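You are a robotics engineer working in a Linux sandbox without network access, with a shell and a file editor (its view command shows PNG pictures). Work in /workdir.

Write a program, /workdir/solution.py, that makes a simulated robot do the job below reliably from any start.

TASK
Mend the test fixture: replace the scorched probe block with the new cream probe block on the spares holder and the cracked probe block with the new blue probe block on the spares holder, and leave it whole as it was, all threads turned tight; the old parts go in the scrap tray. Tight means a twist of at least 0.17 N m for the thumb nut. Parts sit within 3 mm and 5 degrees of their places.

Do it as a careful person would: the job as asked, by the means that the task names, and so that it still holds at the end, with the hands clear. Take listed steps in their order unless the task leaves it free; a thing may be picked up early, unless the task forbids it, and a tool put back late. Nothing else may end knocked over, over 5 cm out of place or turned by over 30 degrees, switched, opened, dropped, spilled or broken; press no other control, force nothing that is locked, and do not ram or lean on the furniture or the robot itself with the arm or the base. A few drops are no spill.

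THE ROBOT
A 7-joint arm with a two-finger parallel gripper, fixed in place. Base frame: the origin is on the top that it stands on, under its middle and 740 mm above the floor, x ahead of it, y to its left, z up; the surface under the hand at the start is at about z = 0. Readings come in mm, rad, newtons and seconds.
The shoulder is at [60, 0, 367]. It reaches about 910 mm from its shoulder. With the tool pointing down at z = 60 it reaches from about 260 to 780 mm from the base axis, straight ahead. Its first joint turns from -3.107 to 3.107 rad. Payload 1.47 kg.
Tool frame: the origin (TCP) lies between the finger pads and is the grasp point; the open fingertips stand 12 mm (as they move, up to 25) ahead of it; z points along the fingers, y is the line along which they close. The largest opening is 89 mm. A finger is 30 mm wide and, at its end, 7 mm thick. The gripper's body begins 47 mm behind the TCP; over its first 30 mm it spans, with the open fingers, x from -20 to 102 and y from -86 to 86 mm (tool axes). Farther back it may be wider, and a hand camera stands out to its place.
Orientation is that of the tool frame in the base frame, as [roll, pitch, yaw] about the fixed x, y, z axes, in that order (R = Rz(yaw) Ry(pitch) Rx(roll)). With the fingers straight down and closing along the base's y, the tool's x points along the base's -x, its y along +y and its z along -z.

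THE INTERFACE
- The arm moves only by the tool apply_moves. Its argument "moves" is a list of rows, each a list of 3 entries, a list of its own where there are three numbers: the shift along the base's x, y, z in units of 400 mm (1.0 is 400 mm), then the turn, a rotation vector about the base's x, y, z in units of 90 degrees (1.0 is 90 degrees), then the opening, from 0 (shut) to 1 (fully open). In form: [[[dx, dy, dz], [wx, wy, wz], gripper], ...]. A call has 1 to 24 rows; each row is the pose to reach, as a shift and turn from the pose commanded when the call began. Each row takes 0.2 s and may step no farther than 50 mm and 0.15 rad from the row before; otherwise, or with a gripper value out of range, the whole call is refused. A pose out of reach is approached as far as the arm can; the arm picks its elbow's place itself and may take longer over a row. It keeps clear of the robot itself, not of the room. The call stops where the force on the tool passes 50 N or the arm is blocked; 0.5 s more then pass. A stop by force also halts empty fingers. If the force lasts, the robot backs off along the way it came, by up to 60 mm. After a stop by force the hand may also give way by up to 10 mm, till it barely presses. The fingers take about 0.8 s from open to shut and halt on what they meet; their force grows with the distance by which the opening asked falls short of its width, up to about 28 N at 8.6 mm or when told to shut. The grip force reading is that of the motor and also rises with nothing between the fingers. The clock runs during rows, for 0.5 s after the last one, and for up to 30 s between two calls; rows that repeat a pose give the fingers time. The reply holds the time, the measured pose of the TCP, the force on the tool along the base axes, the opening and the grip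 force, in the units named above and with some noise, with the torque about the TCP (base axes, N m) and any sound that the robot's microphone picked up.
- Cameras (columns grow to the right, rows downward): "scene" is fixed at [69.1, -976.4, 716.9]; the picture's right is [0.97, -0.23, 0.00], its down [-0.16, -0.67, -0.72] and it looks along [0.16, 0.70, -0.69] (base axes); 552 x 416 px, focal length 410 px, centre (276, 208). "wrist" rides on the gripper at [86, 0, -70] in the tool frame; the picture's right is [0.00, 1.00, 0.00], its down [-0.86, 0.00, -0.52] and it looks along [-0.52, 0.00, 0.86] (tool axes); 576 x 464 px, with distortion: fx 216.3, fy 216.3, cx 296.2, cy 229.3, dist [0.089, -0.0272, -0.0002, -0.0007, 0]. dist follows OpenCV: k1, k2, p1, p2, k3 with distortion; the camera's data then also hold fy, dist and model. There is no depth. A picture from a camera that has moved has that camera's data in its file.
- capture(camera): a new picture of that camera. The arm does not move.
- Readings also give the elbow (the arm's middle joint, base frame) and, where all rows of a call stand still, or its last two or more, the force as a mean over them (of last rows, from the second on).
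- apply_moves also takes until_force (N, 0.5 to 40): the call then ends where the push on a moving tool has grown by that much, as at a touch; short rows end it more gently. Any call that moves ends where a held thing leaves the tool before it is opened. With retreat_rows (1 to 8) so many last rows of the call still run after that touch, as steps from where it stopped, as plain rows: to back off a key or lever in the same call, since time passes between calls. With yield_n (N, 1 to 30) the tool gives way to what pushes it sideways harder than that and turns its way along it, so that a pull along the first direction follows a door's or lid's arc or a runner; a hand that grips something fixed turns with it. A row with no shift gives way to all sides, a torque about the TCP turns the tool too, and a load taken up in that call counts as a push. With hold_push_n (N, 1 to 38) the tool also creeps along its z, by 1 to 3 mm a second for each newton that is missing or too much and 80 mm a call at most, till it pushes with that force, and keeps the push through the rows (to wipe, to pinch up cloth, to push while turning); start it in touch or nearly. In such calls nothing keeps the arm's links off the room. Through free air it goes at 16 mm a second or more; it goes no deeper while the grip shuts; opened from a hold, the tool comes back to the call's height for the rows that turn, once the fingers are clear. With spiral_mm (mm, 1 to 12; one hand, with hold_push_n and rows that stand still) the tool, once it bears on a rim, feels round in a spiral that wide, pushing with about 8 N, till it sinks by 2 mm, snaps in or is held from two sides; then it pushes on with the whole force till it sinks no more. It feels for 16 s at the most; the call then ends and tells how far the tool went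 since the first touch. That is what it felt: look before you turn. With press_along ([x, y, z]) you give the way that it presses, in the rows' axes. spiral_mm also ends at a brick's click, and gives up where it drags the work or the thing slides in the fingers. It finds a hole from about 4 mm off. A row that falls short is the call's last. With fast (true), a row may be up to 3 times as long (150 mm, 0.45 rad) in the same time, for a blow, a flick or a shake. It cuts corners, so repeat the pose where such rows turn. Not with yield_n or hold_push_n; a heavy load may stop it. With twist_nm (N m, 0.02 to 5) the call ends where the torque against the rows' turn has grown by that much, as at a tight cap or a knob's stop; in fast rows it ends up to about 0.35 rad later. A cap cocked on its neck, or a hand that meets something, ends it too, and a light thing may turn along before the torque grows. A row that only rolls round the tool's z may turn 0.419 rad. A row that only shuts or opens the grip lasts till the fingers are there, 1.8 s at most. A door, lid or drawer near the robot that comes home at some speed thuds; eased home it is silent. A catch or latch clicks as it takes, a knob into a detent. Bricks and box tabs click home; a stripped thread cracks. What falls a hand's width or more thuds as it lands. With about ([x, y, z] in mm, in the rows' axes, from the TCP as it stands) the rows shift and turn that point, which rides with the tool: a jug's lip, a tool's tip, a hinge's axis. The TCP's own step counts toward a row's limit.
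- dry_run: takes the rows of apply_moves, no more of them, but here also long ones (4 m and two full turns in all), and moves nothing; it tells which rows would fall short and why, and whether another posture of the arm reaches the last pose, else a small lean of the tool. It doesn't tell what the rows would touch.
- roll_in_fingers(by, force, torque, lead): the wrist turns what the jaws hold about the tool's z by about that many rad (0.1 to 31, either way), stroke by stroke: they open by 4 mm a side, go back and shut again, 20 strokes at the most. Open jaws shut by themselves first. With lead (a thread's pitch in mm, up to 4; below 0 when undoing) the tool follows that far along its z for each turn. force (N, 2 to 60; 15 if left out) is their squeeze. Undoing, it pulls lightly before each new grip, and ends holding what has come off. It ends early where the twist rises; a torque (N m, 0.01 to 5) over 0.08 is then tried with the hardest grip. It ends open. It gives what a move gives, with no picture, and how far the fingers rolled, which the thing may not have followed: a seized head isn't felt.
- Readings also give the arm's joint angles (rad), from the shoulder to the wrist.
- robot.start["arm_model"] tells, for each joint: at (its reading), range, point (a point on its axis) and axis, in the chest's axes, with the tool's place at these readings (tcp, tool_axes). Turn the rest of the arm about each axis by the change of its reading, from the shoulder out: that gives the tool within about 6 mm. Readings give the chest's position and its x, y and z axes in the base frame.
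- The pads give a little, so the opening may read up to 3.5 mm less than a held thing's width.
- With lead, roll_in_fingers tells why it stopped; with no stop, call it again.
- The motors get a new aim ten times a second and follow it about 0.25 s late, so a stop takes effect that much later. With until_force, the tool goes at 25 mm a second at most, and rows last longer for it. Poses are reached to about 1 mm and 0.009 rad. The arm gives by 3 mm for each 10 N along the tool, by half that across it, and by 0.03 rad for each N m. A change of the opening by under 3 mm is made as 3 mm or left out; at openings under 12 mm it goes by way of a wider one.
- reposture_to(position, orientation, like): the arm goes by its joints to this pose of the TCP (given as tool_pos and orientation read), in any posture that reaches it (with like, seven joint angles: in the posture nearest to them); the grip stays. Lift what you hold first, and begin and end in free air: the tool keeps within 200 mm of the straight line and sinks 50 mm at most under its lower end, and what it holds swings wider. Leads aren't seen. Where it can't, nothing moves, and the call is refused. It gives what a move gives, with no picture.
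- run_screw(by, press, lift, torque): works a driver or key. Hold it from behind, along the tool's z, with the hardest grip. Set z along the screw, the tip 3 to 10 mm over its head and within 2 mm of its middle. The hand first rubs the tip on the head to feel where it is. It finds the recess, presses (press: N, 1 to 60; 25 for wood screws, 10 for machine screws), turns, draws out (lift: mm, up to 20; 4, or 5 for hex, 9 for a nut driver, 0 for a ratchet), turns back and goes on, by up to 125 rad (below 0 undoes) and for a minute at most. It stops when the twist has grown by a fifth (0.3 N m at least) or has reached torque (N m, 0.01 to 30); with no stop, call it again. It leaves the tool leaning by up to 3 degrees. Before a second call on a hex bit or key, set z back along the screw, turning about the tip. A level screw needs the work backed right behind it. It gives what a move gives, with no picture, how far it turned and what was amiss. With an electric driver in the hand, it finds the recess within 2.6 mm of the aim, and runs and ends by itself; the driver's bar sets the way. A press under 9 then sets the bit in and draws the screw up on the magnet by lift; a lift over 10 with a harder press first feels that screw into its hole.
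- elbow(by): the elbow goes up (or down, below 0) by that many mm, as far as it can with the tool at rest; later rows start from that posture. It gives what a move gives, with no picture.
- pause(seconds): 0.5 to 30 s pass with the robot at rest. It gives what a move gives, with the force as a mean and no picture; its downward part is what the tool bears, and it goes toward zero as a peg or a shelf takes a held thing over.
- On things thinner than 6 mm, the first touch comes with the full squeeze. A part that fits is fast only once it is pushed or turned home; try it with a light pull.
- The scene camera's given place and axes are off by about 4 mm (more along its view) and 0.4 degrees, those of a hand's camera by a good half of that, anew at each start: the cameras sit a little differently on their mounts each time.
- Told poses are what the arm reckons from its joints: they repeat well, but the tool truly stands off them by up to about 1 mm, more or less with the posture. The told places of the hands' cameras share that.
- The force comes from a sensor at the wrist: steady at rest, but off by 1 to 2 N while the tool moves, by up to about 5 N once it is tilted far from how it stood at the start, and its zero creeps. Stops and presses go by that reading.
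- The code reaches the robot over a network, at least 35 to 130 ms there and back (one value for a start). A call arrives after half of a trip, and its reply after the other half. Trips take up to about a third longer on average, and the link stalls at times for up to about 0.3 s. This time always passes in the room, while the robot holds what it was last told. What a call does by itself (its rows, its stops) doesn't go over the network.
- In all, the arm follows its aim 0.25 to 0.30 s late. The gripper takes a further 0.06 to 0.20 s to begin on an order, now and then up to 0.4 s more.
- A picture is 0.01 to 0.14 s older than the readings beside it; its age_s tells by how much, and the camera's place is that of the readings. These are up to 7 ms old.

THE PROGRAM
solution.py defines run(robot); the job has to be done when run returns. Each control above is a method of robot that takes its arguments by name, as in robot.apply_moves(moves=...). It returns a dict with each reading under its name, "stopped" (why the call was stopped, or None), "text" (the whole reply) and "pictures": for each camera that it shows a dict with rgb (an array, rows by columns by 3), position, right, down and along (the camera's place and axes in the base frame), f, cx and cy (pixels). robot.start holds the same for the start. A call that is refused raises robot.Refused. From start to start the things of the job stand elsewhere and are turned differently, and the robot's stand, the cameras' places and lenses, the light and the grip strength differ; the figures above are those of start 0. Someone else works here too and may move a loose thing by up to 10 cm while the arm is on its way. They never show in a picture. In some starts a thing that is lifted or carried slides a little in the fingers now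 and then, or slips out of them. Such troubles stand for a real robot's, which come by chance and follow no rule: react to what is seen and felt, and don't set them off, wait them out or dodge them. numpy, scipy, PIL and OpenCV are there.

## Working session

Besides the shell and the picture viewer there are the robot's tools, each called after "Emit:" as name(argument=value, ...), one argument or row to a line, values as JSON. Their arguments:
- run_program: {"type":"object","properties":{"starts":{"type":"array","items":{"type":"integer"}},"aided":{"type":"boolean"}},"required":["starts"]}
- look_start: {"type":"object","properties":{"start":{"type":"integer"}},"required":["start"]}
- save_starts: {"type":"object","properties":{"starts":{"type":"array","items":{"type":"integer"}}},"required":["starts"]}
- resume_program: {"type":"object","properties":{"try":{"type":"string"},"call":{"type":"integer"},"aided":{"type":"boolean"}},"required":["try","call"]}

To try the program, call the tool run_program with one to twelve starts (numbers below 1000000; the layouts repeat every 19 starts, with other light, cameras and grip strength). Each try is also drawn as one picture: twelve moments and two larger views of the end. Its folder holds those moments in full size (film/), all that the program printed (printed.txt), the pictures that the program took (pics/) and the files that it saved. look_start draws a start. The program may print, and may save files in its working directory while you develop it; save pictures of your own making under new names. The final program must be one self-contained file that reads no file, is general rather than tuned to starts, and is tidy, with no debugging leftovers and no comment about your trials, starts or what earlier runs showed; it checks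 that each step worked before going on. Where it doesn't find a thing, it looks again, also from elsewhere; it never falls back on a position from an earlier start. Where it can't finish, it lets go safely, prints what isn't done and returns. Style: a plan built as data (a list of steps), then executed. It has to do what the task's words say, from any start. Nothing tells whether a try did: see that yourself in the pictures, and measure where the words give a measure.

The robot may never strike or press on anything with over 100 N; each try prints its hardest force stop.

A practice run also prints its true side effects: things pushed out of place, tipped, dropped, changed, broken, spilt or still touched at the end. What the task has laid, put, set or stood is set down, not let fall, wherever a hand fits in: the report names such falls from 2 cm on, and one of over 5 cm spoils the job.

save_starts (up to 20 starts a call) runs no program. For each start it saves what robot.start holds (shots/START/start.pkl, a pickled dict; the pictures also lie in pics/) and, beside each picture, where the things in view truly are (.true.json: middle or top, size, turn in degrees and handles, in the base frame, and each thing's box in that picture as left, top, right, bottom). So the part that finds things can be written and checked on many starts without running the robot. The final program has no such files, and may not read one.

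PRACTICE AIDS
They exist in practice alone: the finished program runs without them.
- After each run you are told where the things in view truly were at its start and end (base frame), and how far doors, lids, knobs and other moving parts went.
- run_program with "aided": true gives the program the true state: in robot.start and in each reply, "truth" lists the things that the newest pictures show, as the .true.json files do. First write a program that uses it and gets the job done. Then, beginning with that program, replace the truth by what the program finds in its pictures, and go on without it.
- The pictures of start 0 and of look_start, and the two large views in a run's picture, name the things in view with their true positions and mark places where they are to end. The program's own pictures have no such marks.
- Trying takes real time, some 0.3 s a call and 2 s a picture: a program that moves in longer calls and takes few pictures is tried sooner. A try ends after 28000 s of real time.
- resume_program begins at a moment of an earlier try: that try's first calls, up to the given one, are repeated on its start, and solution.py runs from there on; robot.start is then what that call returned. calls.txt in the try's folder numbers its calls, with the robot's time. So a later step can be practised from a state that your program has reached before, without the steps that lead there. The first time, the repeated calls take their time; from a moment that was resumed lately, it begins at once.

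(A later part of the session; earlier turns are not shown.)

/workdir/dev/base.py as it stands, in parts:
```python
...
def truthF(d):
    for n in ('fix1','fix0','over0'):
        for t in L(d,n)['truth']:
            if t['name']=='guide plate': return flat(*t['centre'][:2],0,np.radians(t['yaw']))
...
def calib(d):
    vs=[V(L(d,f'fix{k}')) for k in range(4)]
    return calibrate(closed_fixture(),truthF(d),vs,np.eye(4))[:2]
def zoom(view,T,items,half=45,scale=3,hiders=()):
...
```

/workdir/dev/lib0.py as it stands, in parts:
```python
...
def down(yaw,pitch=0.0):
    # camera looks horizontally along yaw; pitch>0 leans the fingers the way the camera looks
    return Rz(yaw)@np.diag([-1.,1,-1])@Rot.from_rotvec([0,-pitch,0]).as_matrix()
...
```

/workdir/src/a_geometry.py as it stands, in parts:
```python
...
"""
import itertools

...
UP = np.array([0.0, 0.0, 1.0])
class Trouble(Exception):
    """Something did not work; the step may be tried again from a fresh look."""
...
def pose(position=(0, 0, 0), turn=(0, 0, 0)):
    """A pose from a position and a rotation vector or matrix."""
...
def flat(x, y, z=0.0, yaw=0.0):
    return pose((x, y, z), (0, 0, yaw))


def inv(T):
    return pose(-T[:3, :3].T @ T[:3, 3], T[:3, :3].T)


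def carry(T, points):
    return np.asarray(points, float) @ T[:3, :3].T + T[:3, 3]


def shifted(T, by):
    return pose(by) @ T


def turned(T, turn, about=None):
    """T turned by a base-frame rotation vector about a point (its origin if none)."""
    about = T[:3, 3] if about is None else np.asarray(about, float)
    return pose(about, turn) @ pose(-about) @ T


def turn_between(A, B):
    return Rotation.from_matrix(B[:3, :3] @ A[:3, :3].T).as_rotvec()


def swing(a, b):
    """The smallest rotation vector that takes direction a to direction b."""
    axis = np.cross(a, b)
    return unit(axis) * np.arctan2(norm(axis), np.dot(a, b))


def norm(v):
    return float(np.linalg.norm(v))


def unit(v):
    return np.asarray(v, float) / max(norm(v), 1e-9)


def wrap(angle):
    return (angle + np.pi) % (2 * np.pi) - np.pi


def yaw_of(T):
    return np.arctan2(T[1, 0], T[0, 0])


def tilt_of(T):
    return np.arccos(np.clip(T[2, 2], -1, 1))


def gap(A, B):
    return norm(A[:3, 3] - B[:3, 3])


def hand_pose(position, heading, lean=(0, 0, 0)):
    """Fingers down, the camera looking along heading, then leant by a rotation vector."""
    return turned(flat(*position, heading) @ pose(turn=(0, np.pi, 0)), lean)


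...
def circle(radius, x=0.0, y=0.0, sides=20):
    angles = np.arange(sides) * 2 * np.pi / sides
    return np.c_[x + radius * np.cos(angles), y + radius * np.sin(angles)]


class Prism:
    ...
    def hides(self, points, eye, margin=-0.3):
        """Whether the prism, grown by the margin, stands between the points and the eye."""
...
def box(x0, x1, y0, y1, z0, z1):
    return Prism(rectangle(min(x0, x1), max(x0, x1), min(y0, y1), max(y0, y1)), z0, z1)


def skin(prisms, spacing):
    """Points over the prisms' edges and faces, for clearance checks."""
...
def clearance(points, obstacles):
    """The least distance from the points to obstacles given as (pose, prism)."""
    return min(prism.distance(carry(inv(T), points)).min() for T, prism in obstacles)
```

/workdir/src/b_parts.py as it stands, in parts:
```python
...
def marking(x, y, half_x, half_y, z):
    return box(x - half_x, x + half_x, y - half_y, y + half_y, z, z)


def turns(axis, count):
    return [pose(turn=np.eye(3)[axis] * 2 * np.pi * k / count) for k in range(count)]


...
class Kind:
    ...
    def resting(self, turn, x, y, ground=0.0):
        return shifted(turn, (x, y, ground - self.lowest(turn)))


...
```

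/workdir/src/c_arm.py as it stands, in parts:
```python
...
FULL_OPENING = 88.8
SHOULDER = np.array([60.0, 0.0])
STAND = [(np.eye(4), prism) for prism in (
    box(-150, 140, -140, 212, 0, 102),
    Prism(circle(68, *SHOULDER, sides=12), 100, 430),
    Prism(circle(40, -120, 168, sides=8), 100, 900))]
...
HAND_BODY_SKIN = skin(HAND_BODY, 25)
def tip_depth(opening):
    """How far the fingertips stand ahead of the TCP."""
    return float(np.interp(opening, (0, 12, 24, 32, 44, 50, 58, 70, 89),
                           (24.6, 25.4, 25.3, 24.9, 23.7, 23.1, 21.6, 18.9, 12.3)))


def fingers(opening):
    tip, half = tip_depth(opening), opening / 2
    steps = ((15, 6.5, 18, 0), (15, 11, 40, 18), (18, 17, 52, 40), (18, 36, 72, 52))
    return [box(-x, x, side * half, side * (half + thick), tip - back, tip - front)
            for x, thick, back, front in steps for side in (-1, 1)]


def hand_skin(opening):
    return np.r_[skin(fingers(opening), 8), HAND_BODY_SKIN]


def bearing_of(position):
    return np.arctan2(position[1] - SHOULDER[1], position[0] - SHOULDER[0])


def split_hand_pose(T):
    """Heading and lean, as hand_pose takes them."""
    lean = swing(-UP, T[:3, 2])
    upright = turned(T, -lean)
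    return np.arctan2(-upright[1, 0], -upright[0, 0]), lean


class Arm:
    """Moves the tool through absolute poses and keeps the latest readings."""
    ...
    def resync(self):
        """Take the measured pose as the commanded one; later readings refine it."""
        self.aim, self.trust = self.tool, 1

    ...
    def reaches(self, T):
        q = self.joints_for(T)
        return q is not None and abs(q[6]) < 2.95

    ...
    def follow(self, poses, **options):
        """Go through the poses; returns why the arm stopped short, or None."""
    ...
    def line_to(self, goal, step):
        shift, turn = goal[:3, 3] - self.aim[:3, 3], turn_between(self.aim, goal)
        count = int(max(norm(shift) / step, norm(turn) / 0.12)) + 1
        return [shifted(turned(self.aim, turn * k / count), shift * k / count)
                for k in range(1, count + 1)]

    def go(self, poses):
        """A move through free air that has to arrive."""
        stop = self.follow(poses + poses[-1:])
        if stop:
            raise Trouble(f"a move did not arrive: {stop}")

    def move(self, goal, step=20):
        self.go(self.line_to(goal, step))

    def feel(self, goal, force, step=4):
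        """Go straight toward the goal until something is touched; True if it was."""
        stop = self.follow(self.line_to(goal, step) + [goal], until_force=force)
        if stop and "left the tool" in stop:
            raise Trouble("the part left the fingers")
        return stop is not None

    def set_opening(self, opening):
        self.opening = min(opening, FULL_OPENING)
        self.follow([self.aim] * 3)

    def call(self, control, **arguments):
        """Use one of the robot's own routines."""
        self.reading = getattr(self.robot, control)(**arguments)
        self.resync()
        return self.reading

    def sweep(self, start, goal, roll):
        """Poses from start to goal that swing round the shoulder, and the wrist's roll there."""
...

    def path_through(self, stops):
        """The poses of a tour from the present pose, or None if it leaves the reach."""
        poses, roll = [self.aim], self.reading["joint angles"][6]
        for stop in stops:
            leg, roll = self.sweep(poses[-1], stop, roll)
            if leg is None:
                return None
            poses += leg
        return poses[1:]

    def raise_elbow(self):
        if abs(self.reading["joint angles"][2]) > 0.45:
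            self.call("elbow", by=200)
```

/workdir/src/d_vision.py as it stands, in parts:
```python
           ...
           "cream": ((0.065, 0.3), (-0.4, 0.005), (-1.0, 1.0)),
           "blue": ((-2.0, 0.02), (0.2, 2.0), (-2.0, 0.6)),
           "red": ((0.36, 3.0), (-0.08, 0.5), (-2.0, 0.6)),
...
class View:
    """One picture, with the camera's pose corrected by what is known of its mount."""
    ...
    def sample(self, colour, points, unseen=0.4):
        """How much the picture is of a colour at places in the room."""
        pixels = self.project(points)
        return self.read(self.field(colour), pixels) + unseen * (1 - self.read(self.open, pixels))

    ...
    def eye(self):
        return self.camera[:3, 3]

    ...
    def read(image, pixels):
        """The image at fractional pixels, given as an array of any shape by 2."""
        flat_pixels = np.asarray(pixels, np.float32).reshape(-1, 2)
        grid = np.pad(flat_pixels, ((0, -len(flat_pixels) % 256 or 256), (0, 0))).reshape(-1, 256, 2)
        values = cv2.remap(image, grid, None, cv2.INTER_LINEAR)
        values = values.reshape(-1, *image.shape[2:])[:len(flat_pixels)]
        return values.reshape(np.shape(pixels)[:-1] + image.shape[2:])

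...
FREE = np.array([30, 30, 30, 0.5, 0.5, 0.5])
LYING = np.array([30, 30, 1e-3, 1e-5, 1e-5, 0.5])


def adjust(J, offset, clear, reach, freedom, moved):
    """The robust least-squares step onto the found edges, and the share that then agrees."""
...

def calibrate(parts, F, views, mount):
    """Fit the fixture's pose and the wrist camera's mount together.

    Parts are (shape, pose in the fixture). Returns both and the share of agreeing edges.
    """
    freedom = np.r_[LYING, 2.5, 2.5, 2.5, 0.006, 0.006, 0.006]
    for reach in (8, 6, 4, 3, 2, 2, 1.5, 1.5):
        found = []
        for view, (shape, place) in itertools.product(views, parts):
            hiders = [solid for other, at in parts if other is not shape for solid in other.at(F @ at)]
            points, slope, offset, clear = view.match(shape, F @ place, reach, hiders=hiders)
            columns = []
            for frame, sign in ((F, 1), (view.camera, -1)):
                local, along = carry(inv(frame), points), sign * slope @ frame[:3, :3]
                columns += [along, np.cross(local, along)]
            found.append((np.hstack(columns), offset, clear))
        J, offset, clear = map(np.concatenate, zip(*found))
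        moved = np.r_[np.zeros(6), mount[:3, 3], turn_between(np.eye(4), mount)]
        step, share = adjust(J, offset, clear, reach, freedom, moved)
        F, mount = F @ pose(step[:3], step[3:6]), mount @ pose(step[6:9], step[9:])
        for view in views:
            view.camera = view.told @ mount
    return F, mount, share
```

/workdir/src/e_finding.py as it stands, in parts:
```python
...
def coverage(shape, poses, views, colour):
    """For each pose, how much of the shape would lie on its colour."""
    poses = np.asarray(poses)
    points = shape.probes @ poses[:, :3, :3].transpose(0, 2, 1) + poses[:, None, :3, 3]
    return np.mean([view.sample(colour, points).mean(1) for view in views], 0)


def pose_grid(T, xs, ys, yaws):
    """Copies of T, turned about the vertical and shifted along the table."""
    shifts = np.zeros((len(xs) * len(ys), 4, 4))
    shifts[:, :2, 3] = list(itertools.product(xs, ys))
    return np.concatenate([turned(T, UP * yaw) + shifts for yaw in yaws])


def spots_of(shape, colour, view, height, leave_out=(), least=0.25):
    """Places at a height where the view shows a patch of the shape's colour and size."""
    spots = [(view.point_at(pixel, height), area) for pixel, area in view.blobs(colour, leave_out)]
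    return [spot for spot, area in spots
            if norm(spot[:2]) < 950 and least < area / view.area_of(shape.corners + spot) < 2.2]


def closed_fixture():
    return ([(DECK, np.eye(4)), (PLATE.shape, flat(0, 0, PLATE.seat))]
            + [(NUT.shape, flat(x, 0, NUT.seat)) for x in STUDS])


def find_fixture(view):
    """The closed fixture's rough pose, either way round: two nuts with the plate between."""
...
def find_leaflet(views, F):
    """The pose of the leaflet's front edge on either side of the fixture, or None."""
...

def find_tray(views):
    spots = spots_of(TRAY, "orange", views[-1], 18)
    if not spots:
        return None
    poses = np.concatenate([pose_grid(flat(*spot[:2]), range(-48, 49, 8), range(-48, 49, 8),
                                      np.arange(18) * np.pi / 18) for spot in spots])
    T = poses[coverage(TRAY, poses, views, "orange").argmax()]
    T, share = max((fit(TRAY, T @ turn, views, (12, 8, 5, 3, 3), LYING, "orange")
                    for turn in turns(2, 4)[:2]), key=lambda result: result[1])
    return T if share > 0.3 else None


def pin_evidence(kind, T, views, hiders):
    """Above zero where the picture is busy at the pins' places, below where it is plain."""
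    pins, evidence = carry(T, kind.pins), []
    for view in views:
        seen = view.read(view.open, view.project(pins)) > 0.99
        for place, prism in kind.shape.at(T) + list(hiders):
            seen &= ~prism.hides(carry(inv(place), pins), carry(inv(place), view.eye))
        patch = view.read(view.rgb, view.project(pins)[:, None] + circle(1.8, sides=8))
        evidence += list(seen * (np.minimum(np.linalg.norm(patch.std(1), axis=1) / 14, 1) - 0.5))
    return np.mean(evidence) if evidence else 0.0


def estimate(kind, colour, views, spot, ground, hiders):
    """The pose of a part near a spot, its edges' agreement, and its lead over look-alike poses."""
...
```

```bash
cd /workdir && cat > src/f_bench.py <<'EOF'
# ----------------------------------------------------------------- the bench

TABLE = (np.eye(4), box(-2000, 2000, -2000, 2000, -100, 0))
CLUTTER_TOP = 50
CELL = 5
CELLS = np.stack(np.meshgrid(*[np.arange(-900, 901, CELL)] * 2, [0], indexing="ij"), -1)[:, :, 0]


def backed(tool, distance):
    return tool @ pose((0, 0, -distance))


class Part:
    """A movable part: where it was last seen, and where it belongs in the fixture."""

    def __init__(self, kind, colour, home=None):
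        self.kind, self.colour = kind, colour
        self.pose = self.home = home
        self.lost = home is None

    def solids(self):
        return [] if self.lost else [(self.pose, prism) for prism in self.kind.solids]


class Bench:
    """What is known of the bench, and safe ways to move and look over it."""

    def __init__(self, robot):
        self.robot, self.arm = robot, Arm(robot)
        self.mounts = {"wrist": np.eye(4), "scene": np.eye(4)}
        self.fixture = self.leaflet = self.tray = None
        self.parts = {}
        self.held = self.in_hand = None
        self.room = np.zeros(CELLS.shape[:2], np.float32)
        self.chance = np.random.default_rng(0)
        self.variety = 0.0

    def look(self, camera="wrist"):
        picture = self.robot.capture(camera=camera)["pictures"][camera]
        hand = (self.arm.tool, self.arm.width) if camera == "wrist" else ()
        return View(picture, self.mounts[camera], *hand)

    def varied(self, costs):
        """The costs' order; after a trouble it is stirred, so that another way is tried."""
        return np.argsort(np.asarray(costs) + self.variety * self.chance.random(len(costs)))

    def other_parts(self, without):
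        return [solid for part in self.parts.values() if part not in (without, self.held)
                for solid in part.solids()]

    def things(self, without=None):
        """Everything known to stand on the bench, as (pose, prism)."""
        things = STAND + self.other_parts(without)
        for T, prisms in ((self.fixture, FIXTURE), (self.leaflet, [LEAFLET]), (self.tray, TRAY_WALLS)):
            things += [] if T is None else [(T, prism) for prism in prisms]
        return things

    def obstacles(self, without=None):
        """The things, the table, and all that lies behind the leaflet."""
        if self.leaflet is None:
            return self.things(without) + [TABLE]
        far = max(carry(inv(self.fixture) @ self.leaflet, LEAFLET.corners)[:, 1], key=abs)
        wall = (self.fixture, box(-2000, 2000, far, 9 * far, 0, 2000))
        return self.things(without) + [TABLE, wall]

    def over_fixture(self, point):
        return bool(np.all(np.abs(carry(inv(self.fixture), point)[:2]) < (136, 56)))

    def map_room(self):
        """Look with both cameras how far each place on the mat is from anything else."""
        views = [self.look("scene"), self.look()]
        taken = (np.max([view.sample("mat", CELLS, unseen=0) for view in views], 0) < 0.4).astype(np.uint8)
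        taken = cv2.morphologyEx(taken, cv2.MORPH_OPEN, np.ones((3, 3)))
        for T, prism in self.things():
            cells = (carry(T, prism.corners)[:, 1::-1] - CELLS[0, 0, 0]) / CELL
            cv2.fillConvexPoly(taken, cv2.convexHull(np.round(cells).astype(np.int32)), 1)
        self.room = CELL * cv2.distanceTransform(1 - taken, cv2.DIST_L2, 5)
        return views

    def room_at(self, points):
        return View.read(self.room, (np.asarray(points)[..., 1::-1] - CELLS[0, 0, 0]) / CELL)

    def moving_skin(self):
        """The hand and what it holds, in the tool's frame."""
        points = hand_skin(max(self.arm.opening, self.arm.width))
        return np.r_[points, carry(self.in_hand, self.held.kind.skin)] if self.held else points

    def path_to(self, goal):
        """A clear path: up, over and down, no higher than is needed."""
        points, obstacles = self.moving_skin(), self.obstacles()

        def clear(poses):
            return clearance(np.concatenate([carry(T, points) for T in poses]), obstacles)

        def lowest(T):
            return carry(T, points)[:, 2].min()

        def raised(T, height, upright):
            way = UP if upright else T[:3, 2] / T[2, 2]
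            return shifted(T, way * max(0, height - lowest(T)))

        start = self.arm.aim
        ends = min(clear([start]), clear([goal])) - 1
        for need, upright, height in itertools.product((10, 3), (True, False), (55, 92, 130, 200, 300)):
            legs = self.arm.legs_through([raised(start, height, upright), raised(goal, height, upright), goal])
            if (legs and min(map(lowest, legs[1])) > CLUTTER_TOP and clear(legs[1]) > need
                    and clear(legs[0] + legs[2]) > min(need, ends)):
                return [T for leg in legs for T in leg + leg[-1:]]
        return None

    def travel(self, goal):
        self.arm.raise_elbow()
        path = self.path_to(goal)
        if path is None:
            raise Trouble("there is no clear way")
        self.arm.go(path)

    def go_to_first(self, poses, costs):
        """Go to the cheapest of the poses that the hand can get to with room to spare."""
        self.arm.raise_elbow()
        points, obstacles = self.moving_skin(), self.obstacles()
        for k in self.varied(costs):
            body = carry(poses[k], points)
            if body[:, 2].min() > CLUTTER_TOP and clearance(body, obstacles) > 11 and self.arm.reaches(poses[k]):
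                path = self.path_to(poses[k])
                if path:
                    return self.arm.go(path)
        raise Trouble("there is no place to look from")

    def look_at(self, spot, distance, unlike=(), part=None, heading=None):
        """A wrist picture of a spot about so far ahead of the TCP, from a new direction."""
        if not self.held:
            self.arm.opening = FULL_OPENING
        bearing, now = bearing_of(spot), split_hand_pose(self.arm.aim)[0]
        inward = np.array([-np.sin(bearing), np.cos(bearing), 0])
        poses, costs = [], []
        for turn, lean, aside, farther in itertools.product(
                np.arange(12) * np.pi / 6, (0, 0.3, -0.3, 0.55, -0.55), (35, 10, 70), (0, 25, 60, 130)):
            wanted = now if heading is None else heading
            T = hand_pose((0, 0, 0), wanted + turn, lean * inward)
            poses.append(shifted(T, spot - carry(T, (aside, 0, distance + farther))))
            roll = abs(wrap(bearing - wanted - turn - np.pi))
            costs.append(abs(wrap(turn)) * (0.15 if heading is None else 1.5) + 0.4 * max(roll - 2, 0)
                         + 1.5 * abs(lean) + abs(aside - 35) / 150 + farther / 70)
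        eyes = np.array([carry(T, WRIST_CAMERA) for T in poses])
        costs = np.array(costs)
        for view in unlike:
            cosines = (eyes - spot) @ unit(view.eye - spot) / np.linalg.norm(eyes - spot, axis=1)
            costs += 5 * np.maximum(0.6 - np.arccos(np.clip(cosines, -1, 1)), 0)
        for T, prism in self.things(part):
            for point in spot + np.c_[circle(14, sides=4), np.zeros(4)]:
                costs += 0.5 * prism.hides(carry(inv(T), eyes), carry(inv(T), point))
        self.go_to_first(poses, costs)
        return self.look()

    def sightings(self, part, view):
        """(spot, height of what it would lie on) for the patches that could be the part."""
        tabs = [(self.fixture, marking(x, TAB_Y, 13, 7, DECK_TOP)) for x in POCKETS]
        others = [solid for other in self.parts.values() if other is not part
                  and {other.colour, part.colour} & {"pale", "red"} in (set(), {part.colour})
                  for solid in other.solids()]
        leave_out = tabs + others + [(self.leaflet, LEAFLET)] + [(self.tray, wall) for wall in TRAY_WALLS]
        middle = -part.kind.lowest(np.eye(4))
        return [(spot, ground) for ground in (0, 12, DECK_TOP, 48, PLATE_TOP)
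                for spot in spots_of(part.kind.shape, part.colour, view, ground + middle, leave_out)
                if self.over_fixture(spot) == (ground >= DECK_TOP)
                and clearance(spot[None], STAND + [(self.leaflet, LEAFLET)]) > 5
                and norm(spot - self.fixture[:3, 3]) < 600]

    def inspect(self, part, spot):
        """Look at a spot from several sides till the part's pose there is beyond doubt."""
        views, misses = [], 0
        for _ in range(6):
            view = self.look_at(spot, 35 + 0.8 * part.kind.size, views, part)
            seen = sorted(self.sightings(part, view), key=lambda sight: norm(sight[0] - spot))
            if not seen or norm(seen[0][0] - spot) > 150:
                misses += 1
                if misses == 2:
                    return False
            elif norm(seen[0][0] - spot) > 30 + part.kind.size / 2:
                spot, views = seen[0][0], []
                continue
            elif views:
                spot = seen[0][0]
                results = [estimate(part.kind, part.colour, views[-2:] + [view], *sight, self.things(part))
                           for sight in seen if norm(sight[0] - spot) < 45]
                T, share, lead = max(results, key=lambda result: result[1])
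                if share > 0.6 and lead > 0.06:
                    part.pose, part.lost = T, False
                    return True
            views.append(view)
        return False

    def find(self, part):
        """Find a part: where it was last, else wherever a wider look shows its like."""
        part.lost = True
        near = self.fixture[:3, 3] if part.pose is None else part.pose[:3, 3]
        if part.pose is not None and self.inspect(part, near):
            return
        tried = []
        for x, y in ((None, None), (-200, -120), (-150, 100), (150, -120), (150, 100)):
            self.look_at(near * (1, 1, 0) if x is None else carry(self.fixture, (x, y, 0)), 280)
            seen = [sight for view in self.map_room() for sight in self.sightings(part, view)]
            for spot, ground in sorted(seen, key=lambda sight: norm(sight[0] - near) + 5 * sight[1]):
                if all(norm(spot - old) > 45 for old in tried):
                    tried.append(spot)
                    if self.inspect(part, spot):
                        return
        raise Trouble("the part is nowhere to be seen")

    def confirm(self, part, view):
        """Refine a resting part's pose by a view; it counts as lost if it is not there."""
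        T, share = fit(part.kind.shape, part.pose, [view], (5, 4, 3, 2, 1.5), RESTING, hiders=self.things(part))
        if share < 0.5 or gap(T, part.pose) > 4:
            part.lost = True
            raise Trouble("the part is not where it was expected")
        part.pose = T


EOF
cat > src/g_handling.py <<'EOF'
# ------------------------------------------------------------ handling parts

PLAY = 10
APPROACH = 35


def grasps_of(kind):
    """(tool pose in the part's frame, width, cost) for every way to grip a kind of part."""
    return [(turn @ pose(turn=(0, np.pi + pitch, 0)) @ pose((0, 0, depth - tip_depth(width))),
             width, cost + 0.3 * rank)
            for turn, width, cost in kind.grips for rank, depth in enumerate(kind.depths)
            for pitch in np.arange(24) * np.pi / 12]


def awkwardness(tools):
    """A cost for leaning the tool and for rolling the wrist; infinite if it leans too far."""
    lean = np.arccos(np.clip(-tools[:, 2, 2], -1, 1))
    roll = np.abs(wrap(bearing_of(tools[:, :3, 3].T) - np.arctan2(tools[:, 1, 0], tools[:, 0, 0])))
    return np.where(lean < 1.1, 1.5 * lean + 0.1 * roll + 0.5 * np.maximum(roll - 2.3, 0), np.inf)


class Planner:
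    """Chooses how to grip a part so that it can be both taken up and set down."""

    def __init__(self, bench, part):
        self.bench, self.part = bench, part
        self.obstacles = bench.obstacles(part)
        self.grasps = grasps_of(part.kind)
        self.verdicts = {}

    def fits(self, tool, width):
        """Whether the hand can work at this pose, and come to it and leave it."""
        key = (*np.round(tool[:3] * (30, 30, 30, 2)).ravel(), width)
        if key not in self.verdicts:
            points = np.r_[hand_skin(width + PLAY), skin(fingers(width), 8)]
            body, arm = carry(tool, HAND_BODY_SKIN), self.bench.arm
            away = [shifted(tool, APPROACH * UP), backed(tool, APPROACH)]
            self.verdicts[key] = (
                body[:, 2].min() > 6 and clearance(carry(tool, points), self.obstacles) > 1
                and clearance(body, self.obstacles) > 6
                and np.all((body[:, 2] > CLUTTER_TOP) | (self.bench.room_at(body) > 0))
                and all(clearance(carry(T, points), self.obstacles) > 4 for T in away)
                and all(arm.reaches(T) for T in away + [tool]))
        return self.verdicts[key]

    def pairs(self, start, grasps, targets, square=False):
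        """(grasp, target) that suit each other and the start (None if held), the best first."""
        tools = np.array([grasp[0] for grasp in grasps])
        costs = np.array([grasp[2] for grasp in grasps]) + (0 if start is None else awkwardness(start @ tools))
        if square:
            costs = np.where(tools[:, 2, 2] < -0.997, costs, np.inf)
        costs = np.array([costs + extra + 1.5 * awkwardness(T @ tools) for T, extra in targets]).ravel()
        for k in self.bench.varied(costs)[:np.isfinite(costs).sum()]:
            grasp, target = grasps[k % len(grasps)], targets[k // len(grasps)][0]
            if all(T is None or self.fits(T @ grasp[0], grasp[1]) for T in (start, target)):
                yield grasp, target

    def route(self, start, grasps, targets, square, stages, stops):
        """The first grasp and target of a way to a target with so many stops on the mat."""
        if stops == 0:
            return next(self.pairs(start, grasps, targets, square), None)
        tried = set()
        for grasp, stage in self.pairs(start, grasps, stages):
            if id(stage) not in tried and self.route(stage, self.grasps, targets, square, stages, stops - 1):
                return grasp, stage
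            tried.add(id(stage))
            if len(tried) == 8:
                break
        return None


class Handler(Bench):
    """Takes parts up and sets them down."""

    def free_places(self, kind, turn, near, margin, count):
        """The best poses for a part on bare mat within easy reach, with their costs."""
        cells = CELLS[::3, ::3].reshape(-1, 3)
        radius = np.linalg.norm(cells, axis=1)
        cells = cells[(radius > 330) & (radius < 640)]
        room = self.room_at(cells[:, None] + carry(turn, kind.shape.corners)).min(1)
        costs = (np.linalg.norm(cells - near, axis=1) + 3 * np.maximum(margin - room, 0)) / 200
        places = []
        for k in np.argsort(costs):
            if room[k] > 25 and all(norm(cells[k, :2] - T[:2, 3]) > 40 for T, _ in places):
                places.append((kind.resting(turn, *cells[k, :2]), costs[k]))
                if len(places) == count:
                    break
        return places

    def stages(self, part):
        """Poses on a roomy piece of mat in which a part can wait for a better grip."""
        self.map_room()
        near = 450 * unit(part.pose[:3, 3] * (1, 1, 0))
        spots = self.free_places(part.kind, flat(0, 0, 0, yaw_of(self.fixture)), near, 110, 1)
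        return [(part.kind.resting(flat(0, 0, 0, yaw_of(self.fixture)) @ spin @ rest, *T[:2, 3]), 2 * tilt_of(rest))
                for T, _ in spots for rest in part.kind.rests for spin in turns(2, 8)]

    def bring(self, part, targets, square=False):
        """Get the part into the fingers so that it can go to one of the targets; returns which."""
        for _ in range(10):
            if part.lost:
                self.find(part)
            planner = Planner(self, part)
            start, grasps = part.pose, planner.grasps
            if self.held:
                start, grasps = None, [(inv(self.in_hand), self.arm.opening + PLAY, 0)]
            route = planner.route(start, grasps, targets, square, [], 0)
            if route and self.held:
                return route[1]
            if not route:
                stages = self.stages(part)
                routes = (planner.route(start, grasps, targets, square, stages, stops) for stops in (1, 2, 3))
                route = next(filter(None, routes), None) if stages else None
            if not route:
                raise Trouble("no grip suits the part")
            if self.held:
                self.set_down(route[1], 20)
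            else:
                self.pick(part, route[0])
        raise Trouble("the part could not be turned the right way")

    def reach_round(self, part, grasp):
        """Look once more at the part, then put the open fingers round it."""
        tool, width, _ = grasp
        self.arm.opening = width + PLAY
        self.travel(backed(part.pose @ tool, APPROACH))
        self.confirm(part, self.look())
        goal = part.pose @ tool
        self.arm.move(backed(goal, APPROACH - 10))
        if self.arm.feel(goal, 4, step=3):
            if gap(self.arm.tool, goal) > 4:
                part.lost = True
                raise Trouble("the fingers met something on the way to the part")
            self.arm.move(backed(self.arm.aim, 1))

    def pick(self, part, grasp):
        self.reach_round(part, grasp)
        self.arm.set_opening(grasp[1] - PLAY)
        if abs(self.arm.width - grasp[1] + 1) > 3.5:
            part.lost = True
            self.arm.set_opening(grasp[1] + PLAY)
            raise Trouble("the fingers did not close on the part")
        self.lift(part)

    def lift(self, part):
        """Draw the gripped part straight up, and see how it sits in the fingers."""
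        self.held, self.in_hand = part, inv(self.arm.tool) @ part.pose
        if self.arm.feel(shifted(self.arm.aim, 26 * UP), 12):
            self.release()
            part.lost = True
            raise Trouble("the part caught on something")
        self.check_grip()

    def check_grip(self):
        """Measure the held part's place in the fingers; returns the view."""
        part, tool, view = self.held, self.arm.tool, self.look()
        T, share = refit_held(part.kind.shape, tool @ self.in_hand, tool, view)
        if share < 0.45:
            raise Trouble("the part cannot be made out in the fingers")
        part.pose, self.in_hand = T, inv(tool) @ T
        return view

    def hover(self, target, height):
        """Bring the held part over its target, allowing for any slide in the fingers."""
        self.travel(shifted(target, height * UP) @ inv(self.in_hand))
        view = self.check_grip()
        tool = target @ inv(self.in_hand)
        if not Planner(self, self.held).fits(tool, self.arm.opening + PLAY):
            raise Trouble("the part has slid too far in the fingers")
        self.arm.move(shifted(tool, height * UP), step=8)
        return view

    def lower(self, target, force, to=-3):
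        """Lower the held part till it touches; returns how far above the target it ends."""
        self.arm.feel(shifted(target, to * UP) @ inv(self.in_hand), force, step=2)
        self.held.pose = self.arm.tool @ self.in_hand
        return self.held.pose[2, 3] - target[2, 3]

    def release(self):
        """Open the fingers and draw them back."""
        part, self.held = self.held, None
        part.pose = self.arm.tool @ self.in_hand
        self.arm.set_opening(self.arm.width + PLAY)
        self.arm.move(backed(self.arm.aim, APPROACH), step=8)

    def set_down(self, target, height):
        """Set the held part down at the target and see that it stays there."""
        part = self.held
        self.hover(target, height)
        if self.lower(target, 3, to=-5) > 4:
            raise Trouble("the part met something before it was down")
        self.release()
        self.confirm(part, self.look())


EOF
cat > src/h_job.py <<'EOF'
# ------------------------------------------------------------------- the job

TIGHT = 0.28
PITCH = 1.0
SEARCH = [(0, 0), (0, 0), (1, 0), (-1, 0), (0, 1), (0, -1), (1, 1), (-1, -1), (1, -1), (-1, 1)]


def misplacement(T, home):
    """How far off its place a part is, as a share of what is allowed."""
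    return max(gap(T, home) / 3, norm(swing(T[:3, 2], home[:3, 2])) / np.radians(5))


class Job(Handler):
    """The steps of the repair; each can be taken up again after a trouble."""

    def survey(self):
        """Find the fixture, the leaflet and the tray roughly; the arm steps aside if it hides them."""
        views = self.map_room()
        F = next((F for F in map(find_fixture, views) if F is not None), None)
        leaflet = None if F is None else find_leaflet(views[:1], F)
        tray = find_tray(views[:1])
        if leaflet is None or tray is None:
            roomy = CELLS[(self.room > 0.6 * self.room.max())]
            bearing = bearing_of(roomy[self.chance.integers(len(roomy))])
            x, y = SHOULDER + 330 * np.array([np.cos(bearing), np.sin(bearing)])
            self.arm.move(shifted(self.arm.aim, UP * max(0, 400 - self.arm.aim[2, 3])))
            self.arm.go(self.arm.legs_through([hand_pose((x, y, 400), bearing + np.pi)])[0])
            raise Trouble("not everything is in view")
        self.fixture, self.leaflet, self.tray = F, leaflet, tray

    def measure_fixture(self):
        """Measure the fixture from four sides, and with it where the cameras truly sit."""
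        rough = self.fixture
        F = find_fixture(self.look_at(carry(rough, (0, 0, PLATE_TOP)), 200))
        if F is None:
            raise Trouble("the fixture is not seen from above")
        self.parts = {"plate": Part(PLATE, "pale", F @ flat(0, 0, PLATE.seat))}
        for name, x in zip(("first nut", "second nut"), STUDS):
            self.parts[name] = Part(NUT, "red", F @ flat(x, 0, NUT.seat))
        self.fixture = F
        views = [self.look_at(carry(F, (0, 0, PLATE_TOP + 5)), 56, heading=yaw_of(F) + k * np.pi / 2)
                 for k in range(4)]
        F, mount, share = max((calibrate(closed_fixture(), F @ turn, views) for turn in turns(2, 2)),
                              key=lambda result: result[2])
        if share < 0.7:
            self.fixture = rough
            raise Trouble("the fixture's edges do not fit")
        self.fixture, self.mounts["wrist"] = F, mount
        for part, (_, place) in zip(self.parts.values(), closed_fixture()[1:]):
            part.pose = part.home = F @ place
        for x in POCKETS:
            colour = max(BLOCKS, key=lambda colour: sum(
                view.sample(colour, carry(F, [(x, TAB_Y, DECK_TOP)]))[0] for view in views))
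            self.parts[x] = Part(BLOCKS[colour], colour, F @ flat(x, 0, BLOCKS[colour].seat))
        for colour, kind in BLOCKS.items():
            self.parts[f"new {colour} block"] = Part(kind, colour)
        correction = F @ inv(min((rough @ turn for turn in turns(2, 2)), key=lambda T: norm(turn_between(T, F))))
        told = self.look("scene").told
        self.mounts["scene"] = inv(told) @ correction @ told
        self.leaflet, self.tray = correction @ self.leaflet, correction @ self.tray

    def find_part(self, name):
        self.find(self.parts[name])

    def unscrew(self, name):
        nut = self.parts[name]
        if self.held or (nut.lost and gap(nut.pose, nut.home) > 12):
            return
        if nut.lost:
            self.find(nut)
        planner = Planner(self, nut)
        route = planner.route(None, planner.grasps, [(nut.pose, 0)], True, [], 0)
        if not route:
            raise Trouble("the nut is out of reach")
        self.reach_round(nut, route[0])
        nut.home = pose((*nut.pose[:2, 3], NUT.seat))
        self.turn_off(nut)

    def turn_off(self, nut):
        """Turn the nut that lies between the fingers off its stud, and lift it."""
        in_hand = inv(self.arm.tool) @ nut.pose
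        for _ in range(7):
            stop = self.arm.call("roll_in_fingers", by=-31, force=20, torque=0.6, lead=-PITCH)["stopped"]
            nut.pose = self.arm.tool @ in_hand
            if "come off" in (stop or ""):
                self.arm.opening = 24 - PLAY
                return self.lift(nut)
        self.arm.opening = self.arm.width
        nut.lost = True
        raise Trouble("the nut did not come off")

    def lay_aside(self, name):
        part = self.parts[name]
        self.map_room()
        x, y = carry(inv(self.fixture), part.home[:3, 3])[:2]
        near = carry(self.fixture, (x, y - 110, 0))
        targets = [(T @ spin, cost + 0.8 * k) for k, turn in enumerate(turns(2, 4)[:2])
                   for T, cost in self.free_places(part.kind, flat(0, 0, 0, yaw_of(self.fixture)) @ turn, near, 65, 3)
                   for spin in part.kind.spins]
        if not targets:
            raise Trouble("there is no free place on the mat")
        self.set_down(self.bring(part, targets), 20)

    def tell_damaged(self):
        """Of each colour's blocks in the open fixture, the damaged one bears the red marks."""
        F = self.fixture
        views = [self.look_at(carry(F, (0, 0, 56)), 70, heading=yaw_of(F) + turn) for turn in (1, 2.1)]
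        top = np.array(list(itertools.product(range(-10, 11), range(-21, 22), [11])))
        for colour, name, looks in (("cream", "scorched block", "scorched"), ("blue", "cracked block", "blue")):
            marks = {key: max(view.sample("red", carry(part.pose, top), unseen=0).sum() for view in views)
                     for key, part in self.parts.items() if part.colour == colour and part.home is not None}
            if name not in self.parts:
                worst = max(marks, key=marks.get)
                if marks[worst] < 5 + 2 * sorted(marks.values())[-2]:
                    raise Trouble(f"the {name} cannot be told from the sound one")
                self.parts[name] = self.parts.pop(worst)
                self.parts[name].colour = looks

    def see_tray(self, view):
        """Note where the tray stands now; what lies in it has moved with it."""
        tray = find_tray([view], self.tray)
        if tray is None:
            return False
        for part in self.parts.values():
            if part is not self.held and not part.lost and self.in_tray(part):
                part.pose = tray @ inv(self.tray) @ part.pose
        self.tray = tray
        return True

    def in_tray(self, part):
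        return bool(np.all(np.abs(carry(inv(self.tray), part.pose[:3, 3])) < (55, 45, 45)))

    def scrap(self, name):
        block = self.parts[name]
        if not self.held:
            self.see_tray(self.look("scene"))
        for _ in range(3):
            obstacles, tray = self.things(block), self.tray
            places = pose_grid(block.kind.resting(np.eye(4), 0, 0, TRAY_FLOOR), (-30, 0, 30), (-20, 0, 20),
                               np.arange(12) * np.pi / 6)
            targets = [(T, norm(T[:2, 3]) / 150 - min(room, 18) / 10) for T in tray @ places
                       for room in [clearance(carry(T, block.kind.skin), obstacles)] if room > 5]
            target = self.bring(block, targets)
            if not self.see_tray(self.hover(target, 50)):
                self.see_tray(self.look("scene"))
                raise Trouble("the tray is not under the hand")
            if gap(self.tray, tray) < 4 and norm(turn_between(self.tray, tray)) < 0.06:
                break
        self.set_down(target, 40)

    def seat(self, part, home, entry, step):
        """Lower a part into its place, where it enters so far above its seat, and let go."""
        target = self.bring(part, [(home @ spin, norm(turn_between(np.eye(4), spin))) for spin in part.kind.spins])
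        for offset in SEARCH:
            aim = target @ pose((*step * np.array(offset), 0))
            self.hover(aim, entry + 5)
            if self.lower(aim, 3, to=entry - 5) < entry - 3 and self.lower(aim, 10) < 2:
                self.release()
                self.confirm(part, self.look())
                if misplacement(part.pose, target) > 0.6:
                    raise Trouble("the part does not sit in its place")
                return
            self.arm.move(shifted(aim, (entry + 5) * UP) @ inv(self.in_hand), step=4)
        self.set_down(self.bring(part, [stage for stage in self.stages(part) if stage[1] == 0]), 20)
        part.lost = True
        raise Trouble("the part does not go into its place")

    def fit_block(self, name, old):
        self.seat(self.parts[name], self.parts[old].home, RIM_TOP - DECK_TOP, 1.5)

    def refit_plate(self):
        plate = self.parts["plate"]
        self.seat(plate, plate.home, STUD_TOP - (PLATE_TOP - 8), 0.8)

    def screw_on(self, name):
        nut = self.parts[name]
        entry = STUD_TOP - PLATE_TOP
        target = self.bring(nut, [(nut.home @ spin, 0) for spin in NUT.spins], square=True)
        self.hover(target, entry + 6)
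        self.arm.move(shifted(target, (entry + 2) * UP) @ inv(self.in_hand), step=3)
        self.arm.follow([self.arm.aim] * 3, hold_push_n=5, spiral_mm=4)
        nut.pose = self.arm.tool @ self.in_hand
        if not 0 < nut.pose[2, 3] - NUT.seat < entry - 3 or norm((nut.pose - target)[:2, 3]) > 4:
            raise Trouble("the nut did not find its stud")
        self.held = None
        for _ in range(5):
            stop = self.arm.call("roll_in_fingers", by=31, force=20, torque=TIGHT, lead=PITCH)["stopped"]
            if "twist" in (stop or ""):
                break
        self.arm.opening = 24 + PLAY
        self.arm.move(backed(self.arm.aim, APPROACH), step=8)
        nut.pose = nut.home
        self.confirm(nut, self.look())

    def stand_clear(self):
        self.look_at(carry(self.fixture, (0, -60, 0)), 280)

    def recover(self):
        """After a trouble: note a lost part, and get the hand out of harm's way."""
        arm, part = self.arm, self.held
        if part and arm.width < arm.opening + 4:
            part.pose, part.lost, self.held = arm.tool @ self.in_hand, True, None
            part.pose[2, 3] = 50 if self.over_fixture(part.pose[:3, 3]) else 10
        if not self.held:
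            arm.set_opening(arm.width + PLAY)
        arm.resync()
        if arm.aim[2, 3] < 140:
            arm.follow(arm.line_to(shifted(arm.aim, 30 * UP), 6))

    def give_up(self):
        """Set down what is held, and withdraw."""
        try:
            if self.held:
                self.set_down(self.bring(self.held, self.stages(self.held)), 20)
            self.stand_clear()
        except (Trouble, self.robot.Refused) as trouble:
            print(f"Could not withdraw: {trouble}")


PLAN = [
    ("look over the bench", Job.survey),
    ("measure the fixture", Job.measure_fixture),
    ("find the new cream block", Job.find_part, "new cream block"),
    ("find the new blue block", Job.find_part, "new blue block"),
    ("unscrew the first thumb nut", Job.unscrew, "first nut"),
    ("lay the first thumb nut aside", Job.lay_aside, "first nut"),
    ("unscrew the second thumb nut", Job.unscrew, "second nut"),
    ("lay the second thumb nut aside", Job.lay_aside, "second nut"),
    ("lay the guide plate aside", Job.lay_aside, "plate"),
    ("tell the damaged blocks from the sound ones", Job.tell_damaged),
    ("put the scorched block in the scrap tray", Job.scrap, "scorched block"),
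    ("fit the new cream block", Job.fit_block, "new cream block", "scorched block"),
    ("put the cracked block in the scrap tray", Job.scrap, "cracked block"),
    ("fit the new blue block", Job.fit_block, "new blue block", "cracked block"),
    ("put the guide plate back", Job.refit_plate),
    ("screw the first thumb nut tight", Job.screw_on, "first nut"),
    ("screw the second thumb nut tight", Job.screw_on, "second nut"),
    ("take the hand away", Job.stand_clear),
]
ATTEMPTS = 8


def run(robot):
    job = Job(robot)
    for index, (title, step, *arguments) in enumerate(PLAN):
        for attempt in range(ATTEMPTS):
            job.variety = 0.4 * max(0, attempt - 1)
            try:
                step(job, *arguments)
                print(f"Done: {title}")
                break
            except (Trouble, robot.Refused) as trouble:
                print(f"Trouble ({title}): {trouble}")
                job.recover()
        else:
            job.give_up()
            print("Not done: " + "; ".join(entry[0] for entry in PLAN[index:]))
            return
    print("The fixture is mended.")
EOF
python - <<'EOF'
s=open('/workdir/src/c_arm.py').read()
a=s.index('    def path_through'); b=s.index('    def raise_elbow')
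s=s[:a]+'''    def legs_through(self, stops):
        """The poses of each leg of a tour from the present pose, or None if it leaves the reach."""
        legs, roll = [], self.reading["joint angles"][6]
        for start, stop in zip([self.aim] + stops, stops):
            leg, roll = self.sweep(start, stop, roll)
            if leg is None:
                return None
            legs.append(leg)
        return legs

'''+s[b:]
s=s.replace('SHOULDER = np.array([60.0, 0.0])\n','SHOULDER = np.array([60.0, 0.0])\nWRIST_CAMERA = np.array([86.0, 0.0, -70.0])\n')
s=s.replace('def hand_skin(opening):','@functools.lru_cache(maxsize=64)\ndef hand_skin(opening):')
open('/workdir/src/c_arm.py','w').write(s)
s=open('/workdir/src/a_geometry.py').read()
s=s.replace('import itertools','import functools\nimport itertools')
open('/workdir/src/a_geometry.py','w').write(s)
s=open('/workdir/src/d_vision.py').read()
s=s.replace('''LYING = np.array([30, 30, 1e-3, 1e-5, 1e-5, 0.5])
''','''LYING = np.array([30, 30, 1e-3, 1e-5, 1e-5, 0.5])
RESTING = np.array([30, 30, 1, 0.01, 0.01, 0.3])
HELD = np.array([5, 0.7, 2, 0.005, 0.05, 0.01])
''')
s=s.replace('def calibrate(parts, F, views, mount):','def calibrate(parts, F, views):')
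s=s.replace('''    freedom = np.r_[LYING, 2.5, 2.5, 2.5, 0.006, 0.006, 0.006]
    for reach in (8, 6, 4, 3, 2, 2, 1.5, 1.5):
        found = []
''','''    freedom, mount = np.r_[LYING, 2.5, 2.5, 2.5, 0.006, 0.006, 0.006], np.eye(4)
    for reach in (10, 8, 6, 4, 3, 2, 2, 1.5, 1.5):
        found = []
        for view in views:
            view.camera = view.told @ mount
''')
s=s.replace('''        for view in views:
            view.camera = view.told @ mount
    return F, mount''','''    return F, mount''')
s=s.replace('''           "blue": ((-2.0''','''           "scorched": ((0.065, 0.35), (-0.4, 0.015), (-1.9, 0.5)),
           "blue": ((-2.0''')
open('/workdir/src/d_vision.py','w').write(s)
s=open('/workdir/src/e_finding.py').read()
a=s.index('def find_tray'); b=s.index('def pin_evidence')
s=s[:a]+'''def find_tray(views, last=np.eye(4)):
    """The tray's pose, the way round that is nearest to its last one, or None."""
    spots = spots_of(TRAY, "orange", views[-1], 18)
    if not spots:
        return None
    poses = np.concatenate([pose_grid(flat(*spot[:2], 0, yaw_of(last)), range(-48, 49, 8), range(-48, 49, 8),
                                      np.arange(-9, 9) * np.pi / 18) for spot in spots])
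    T = poses[coverage(TRAY, poses, views, "orange").argmax()]
    T, share = max((fit(TRAY, seed, views, (12, 8, 5, 3, 3), LYING, "orange")
                    for seed in (T, T @ flat(0, 0, 0, np.pi / 2), last)), key=lambda result: result[1])
    return min((T @ turn for turn in turns(2, 2)), key=lambda T: norm(turn_between(T, last))) if share > 0.3 else None


def refit_held(shape, T, tool, view):
    """The pose of a held part; if it is not where it was, slides and turns in the fingers are tried."""
    def refine(seed):
        return fit(shape, seed, [view], (5, 4, 3, 2, 1.5), HELD, axes=tool[:3, :3])

    best = refine(T)
    if best[1] < 0.7:
        for x, z, turn in itertools.product((0, -5, 5), (0, 5), (0, -0.2, 0.2)):
            seed = shifted(turned(T, turn * tool[:3, 1]), tool[:3, :3] @ (x, 0, z))
            best = max(best, refine(seed), key=lambda result: result[1] - 0.05 * (result is not best))
    return best


'''+s[b:]
open('/workdir/src/e_finding.py','w').write(s)
s=open('/workdir/dev/base.py').read()
s=s.replace("truthF(d),vs,np.eye(4))","truthF(d),vs)")
open('/workdir/dev/base.py','w').write(s)
EOF
cat > dev/trace.py <<'EOF'


# ---- development tracing (never part of the final program)
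import pickle, time, traceback
np.set_printoptions(suppress=True, precision=1, linewidth=200)
_n = [0]; _job = [None]; _log = open('trace.txt', 'w')
def P(*a):
    j = _job[0]; print(f"[{j.arm.reading['clock']:.0f} p{_n[0]}]" if j else '', *a, file=_log, flush=True)
_print = print
def _both(*a, **k):
    _print(*a, **k) if (k or not str(a[0]).startswith('Done')) else None
    if not k: P(*a)
print = _both
def D(T):
    j = _job[0]
    if j.fixture is not None: T = inv(j.fixture) @ T
    return f"{T[:3,3]} yaw {np.degrees(yaw_of(T)):.1f} tilt {np.degrees(tilt_of(T)):.1f}"
def _look(self, camera="wrist"):
    _job[0] = self
    r = self.robot.capture(camera=camera); picture = r["pictures"][camera]; _n[0] += 1
    hand = (self.arm.tool, self.arm.width) if camera == "wrist" else ()
    v = View(picture, self.mounts[camera], *hand); self.truth = r.get('truth')
    meta = {k: x for k, x in picture.items() if k != 'rgb'}
    pickle.dump(dict(png=cv2.imencode('.png', picture['rgb'])[1], pic=meta, tool=self.arm.tool, width=self.arm.width, mount=self.mounts[camera], truth=self.truth,
                     fixture=self.fixture, leaflet=self.leaflet, tray=self.tray, in_hand=self.in_hand,
                     held=[k for k, p in self.parts.items() if p is self.held],
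                     parts={k: (p.pose, p.home, p.lost, p.colour) for k, p in self.parts.items()}), open(f'v{_n[0]:03d}.pkl', 'wb'))
    return v
Bench.look = _look
def _wrap(owner, name, show):
    f = owner[name] if isinstance(owner, dict) else getattr(owner, name)
    def g(*a, **k):
        t = time.process_time(); r = f(*a, **k); m = show(r, *a, **k)
        if m: P(name, m, f'({time.process_time()-t:.1f}s)' if time.process_time()-t > 1.5 else '')
        return r
    owner.__setitem__(name, g) if isinstance(owner, dict) else setattr(owner, name, g)
_G = globals()
_wrap(_G, 'estimate', lambda r, k, c, v, s, g, h: f"{c} n{len(v)} g{g} {D(r[0])} share {r[1]:.2f} lead {r[2]:.2f}")
_wrap(_G, 'calibrate', lambda r, *a: f"{r[0][:2,3]} {np.degrees(yaw_of(r[0])):.2f} {r[1][:3,3]} share {r[2]:.2f}")
_wrap(_G, 'find_tray', lambda r, *a: 'None' if r is None else D(r))
_wrap(_G, 'refit_held', lambda r, s, T, tool, v: f"d {(inv(tool)@r[0]-inv(tool)@T)[:3,3]} {np.degrees(turn_between(inv(tool)@T, inv(tool)@r[0]))} share {r[1]:.2f} at {D(r[0])}")
_fit = fit
def fit(*a, **k):
    r = _fit(*a, **k)
    if len(a) > 4 and a[4] is RESTING: P('confirm', D(r[0]), 'd', (r[0] - a[1])[:3, 3], f'share {r[1]:.2f}')
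    return r
_wrap(Arm, 'feel', lambda r, s, g, f, **k: f"{r} short {(s.tool-g)[:3,3]} F {s.reading['contact_force']} M {s.reading['moment']} {s.reading['stopped']}")
_wrap(Arm, 'call', lambda r, s, c, **k: f"{c} {k} z {s.tool[2,3]:.1f} w {s.width} j {s.reading['joint angles']} {r['stopped']} { {x: r[x] for x in r if 'roll' in x} }")
_wrap(Arm, 'follow', lambda r, s, p, **k: f"{k} {r} at {D(s.tool)} w {s.width}" if (r and 'until_force' not in k) else '')
_wrap(Arm, 'set_opening', lambda r, s, o: f"{o:.1f} -> {s.width}")
_wrap(Planner, 'route', lambda r, s, st, g, t, sq, sg, n: f"stops {n} " + (f"w {r[0][1]} grasp {r[0][0][:3,3]} to {D(r[1])}" if r else 'None') if (not sg or n) else '')
_run = run
def run(robot):
    try: _run(robot)
    except Exception: print(traceback.format_exc())
    _print('clock', _job[0].arm.reading['clock'], 'pictures', _n[0])
EOF
cat > dev/mk.sh <<'EOF'
#!/bin/bash
cd /workdir; cat src/*.py > solution.py; for f in "$@"; do cat dev/$f.py >> solution.py; done; python -c "exec(open('solution.py').read().replace(\"open('trace.txt', 'w')\",'None'))" && wc -l solution.py
EOF
chmod +x dev/mk.sh; dev/mk.sh trace
```

```text
1495 solution.py
```

Emit:
run_program(
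  starts=[0],
  aided=true,
)

```text
start 0: the program ran to its end; ended at 662 s after 195 calls; force stops 0; side effects: none; picture: runs/013_start0/film.png
truly, at the start (base frame, mm): cream probe block middle [260.0, -290.0, 51.0], turned -90.0 degrees; cream probe block middle [142.0, -433.0, 17.0], turned -29.0 degrees; blue probe block middle [280.0, 44.0, 17.0], turned 102.0 degrees; blue probe block middle [260.0, -410.0, 51.0], turned -90.0 degrees; guide plate middle [260.0, -350.0, 60.0], turned -90.0 degrees; thumb nut middle [260.0, -238.0, 72.0], turned -90.0 degrees; thumb nut middle [260.0, -462.0, 72.0], turned -90.0 degrees; scorched probe block middle [260.0, -330.0, 51.0], turned -90.0 degrees; cracked probe block middle [260.0, -370.0, 51.0], turned -90.0 degrees; scrap top [260.0, -620.0, 4.0], turned -90.0 degrees; leaflet middle [464.0, -285.0, 133.0], turned -76.0 degrees; spares holder middle [260.0, -85.0, 6.0], turned -90.0 degrees
truly, at the end (base frame, mm): cream probe block middle [260.0, -290.0, 51.0], turned -90.0 degrees; cream probe block middle [260.0, -330.0, 51.0], turned -90.0 degrees; blue probe block middle [280.0, 44.0, 17.0], turned 102.0 degrees; blue probe block middle [260.0, -410.0, 51.0], turned -90.0 degrees; guide plate middle [16.0, -421.0, 4.0], turned -90.0 degrees; thumb nut middle [121.0, -315.0, 8.0], turned 67.0 degrees; thumb nut middle [120.0, -541.0, 8.0], turned 68.0 degrees; scorched probe block middle [261.0, -591.0, 21.0], turned -91.0 degrees; cracked probe block middle [258.0, -651.0, 21.0], turned -93.0 degrees; scrap top [260.0, -620.0, 4.0], turned -90.0 degrees; leaflet middle [464.0, -285.0, 133.0], turned -76.0 degrees; spares holder middle [260.0, -85.0, 6.0], turned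 -90.0 degrees; scrap tray middle [260.0, -620.0, 18.0], turned -90.0 degrees
Trouble (fit the new cream block): the part does not sit in its place
Trouble (fit the new blue block): there is no clear way
Trouble (fit the new blue block): there is no clear way
Trouble (fit the new blue block): there is no clear way
Trouble (fit the new blue block): there is no clear way
Trouble (fit the new blue block): there is no clear way
Trouble (fit the new blue block): there is no clear way
Trouble (fit the new blue block): there is no clear way
Trouble (fit the new blue block): there is no clear way
Not done: fit the new blue block; put the guide plate back; screw the first thumb nut tight; screw the second thumb nut tight; take the hand away
clock 662.0 pictures 61
```

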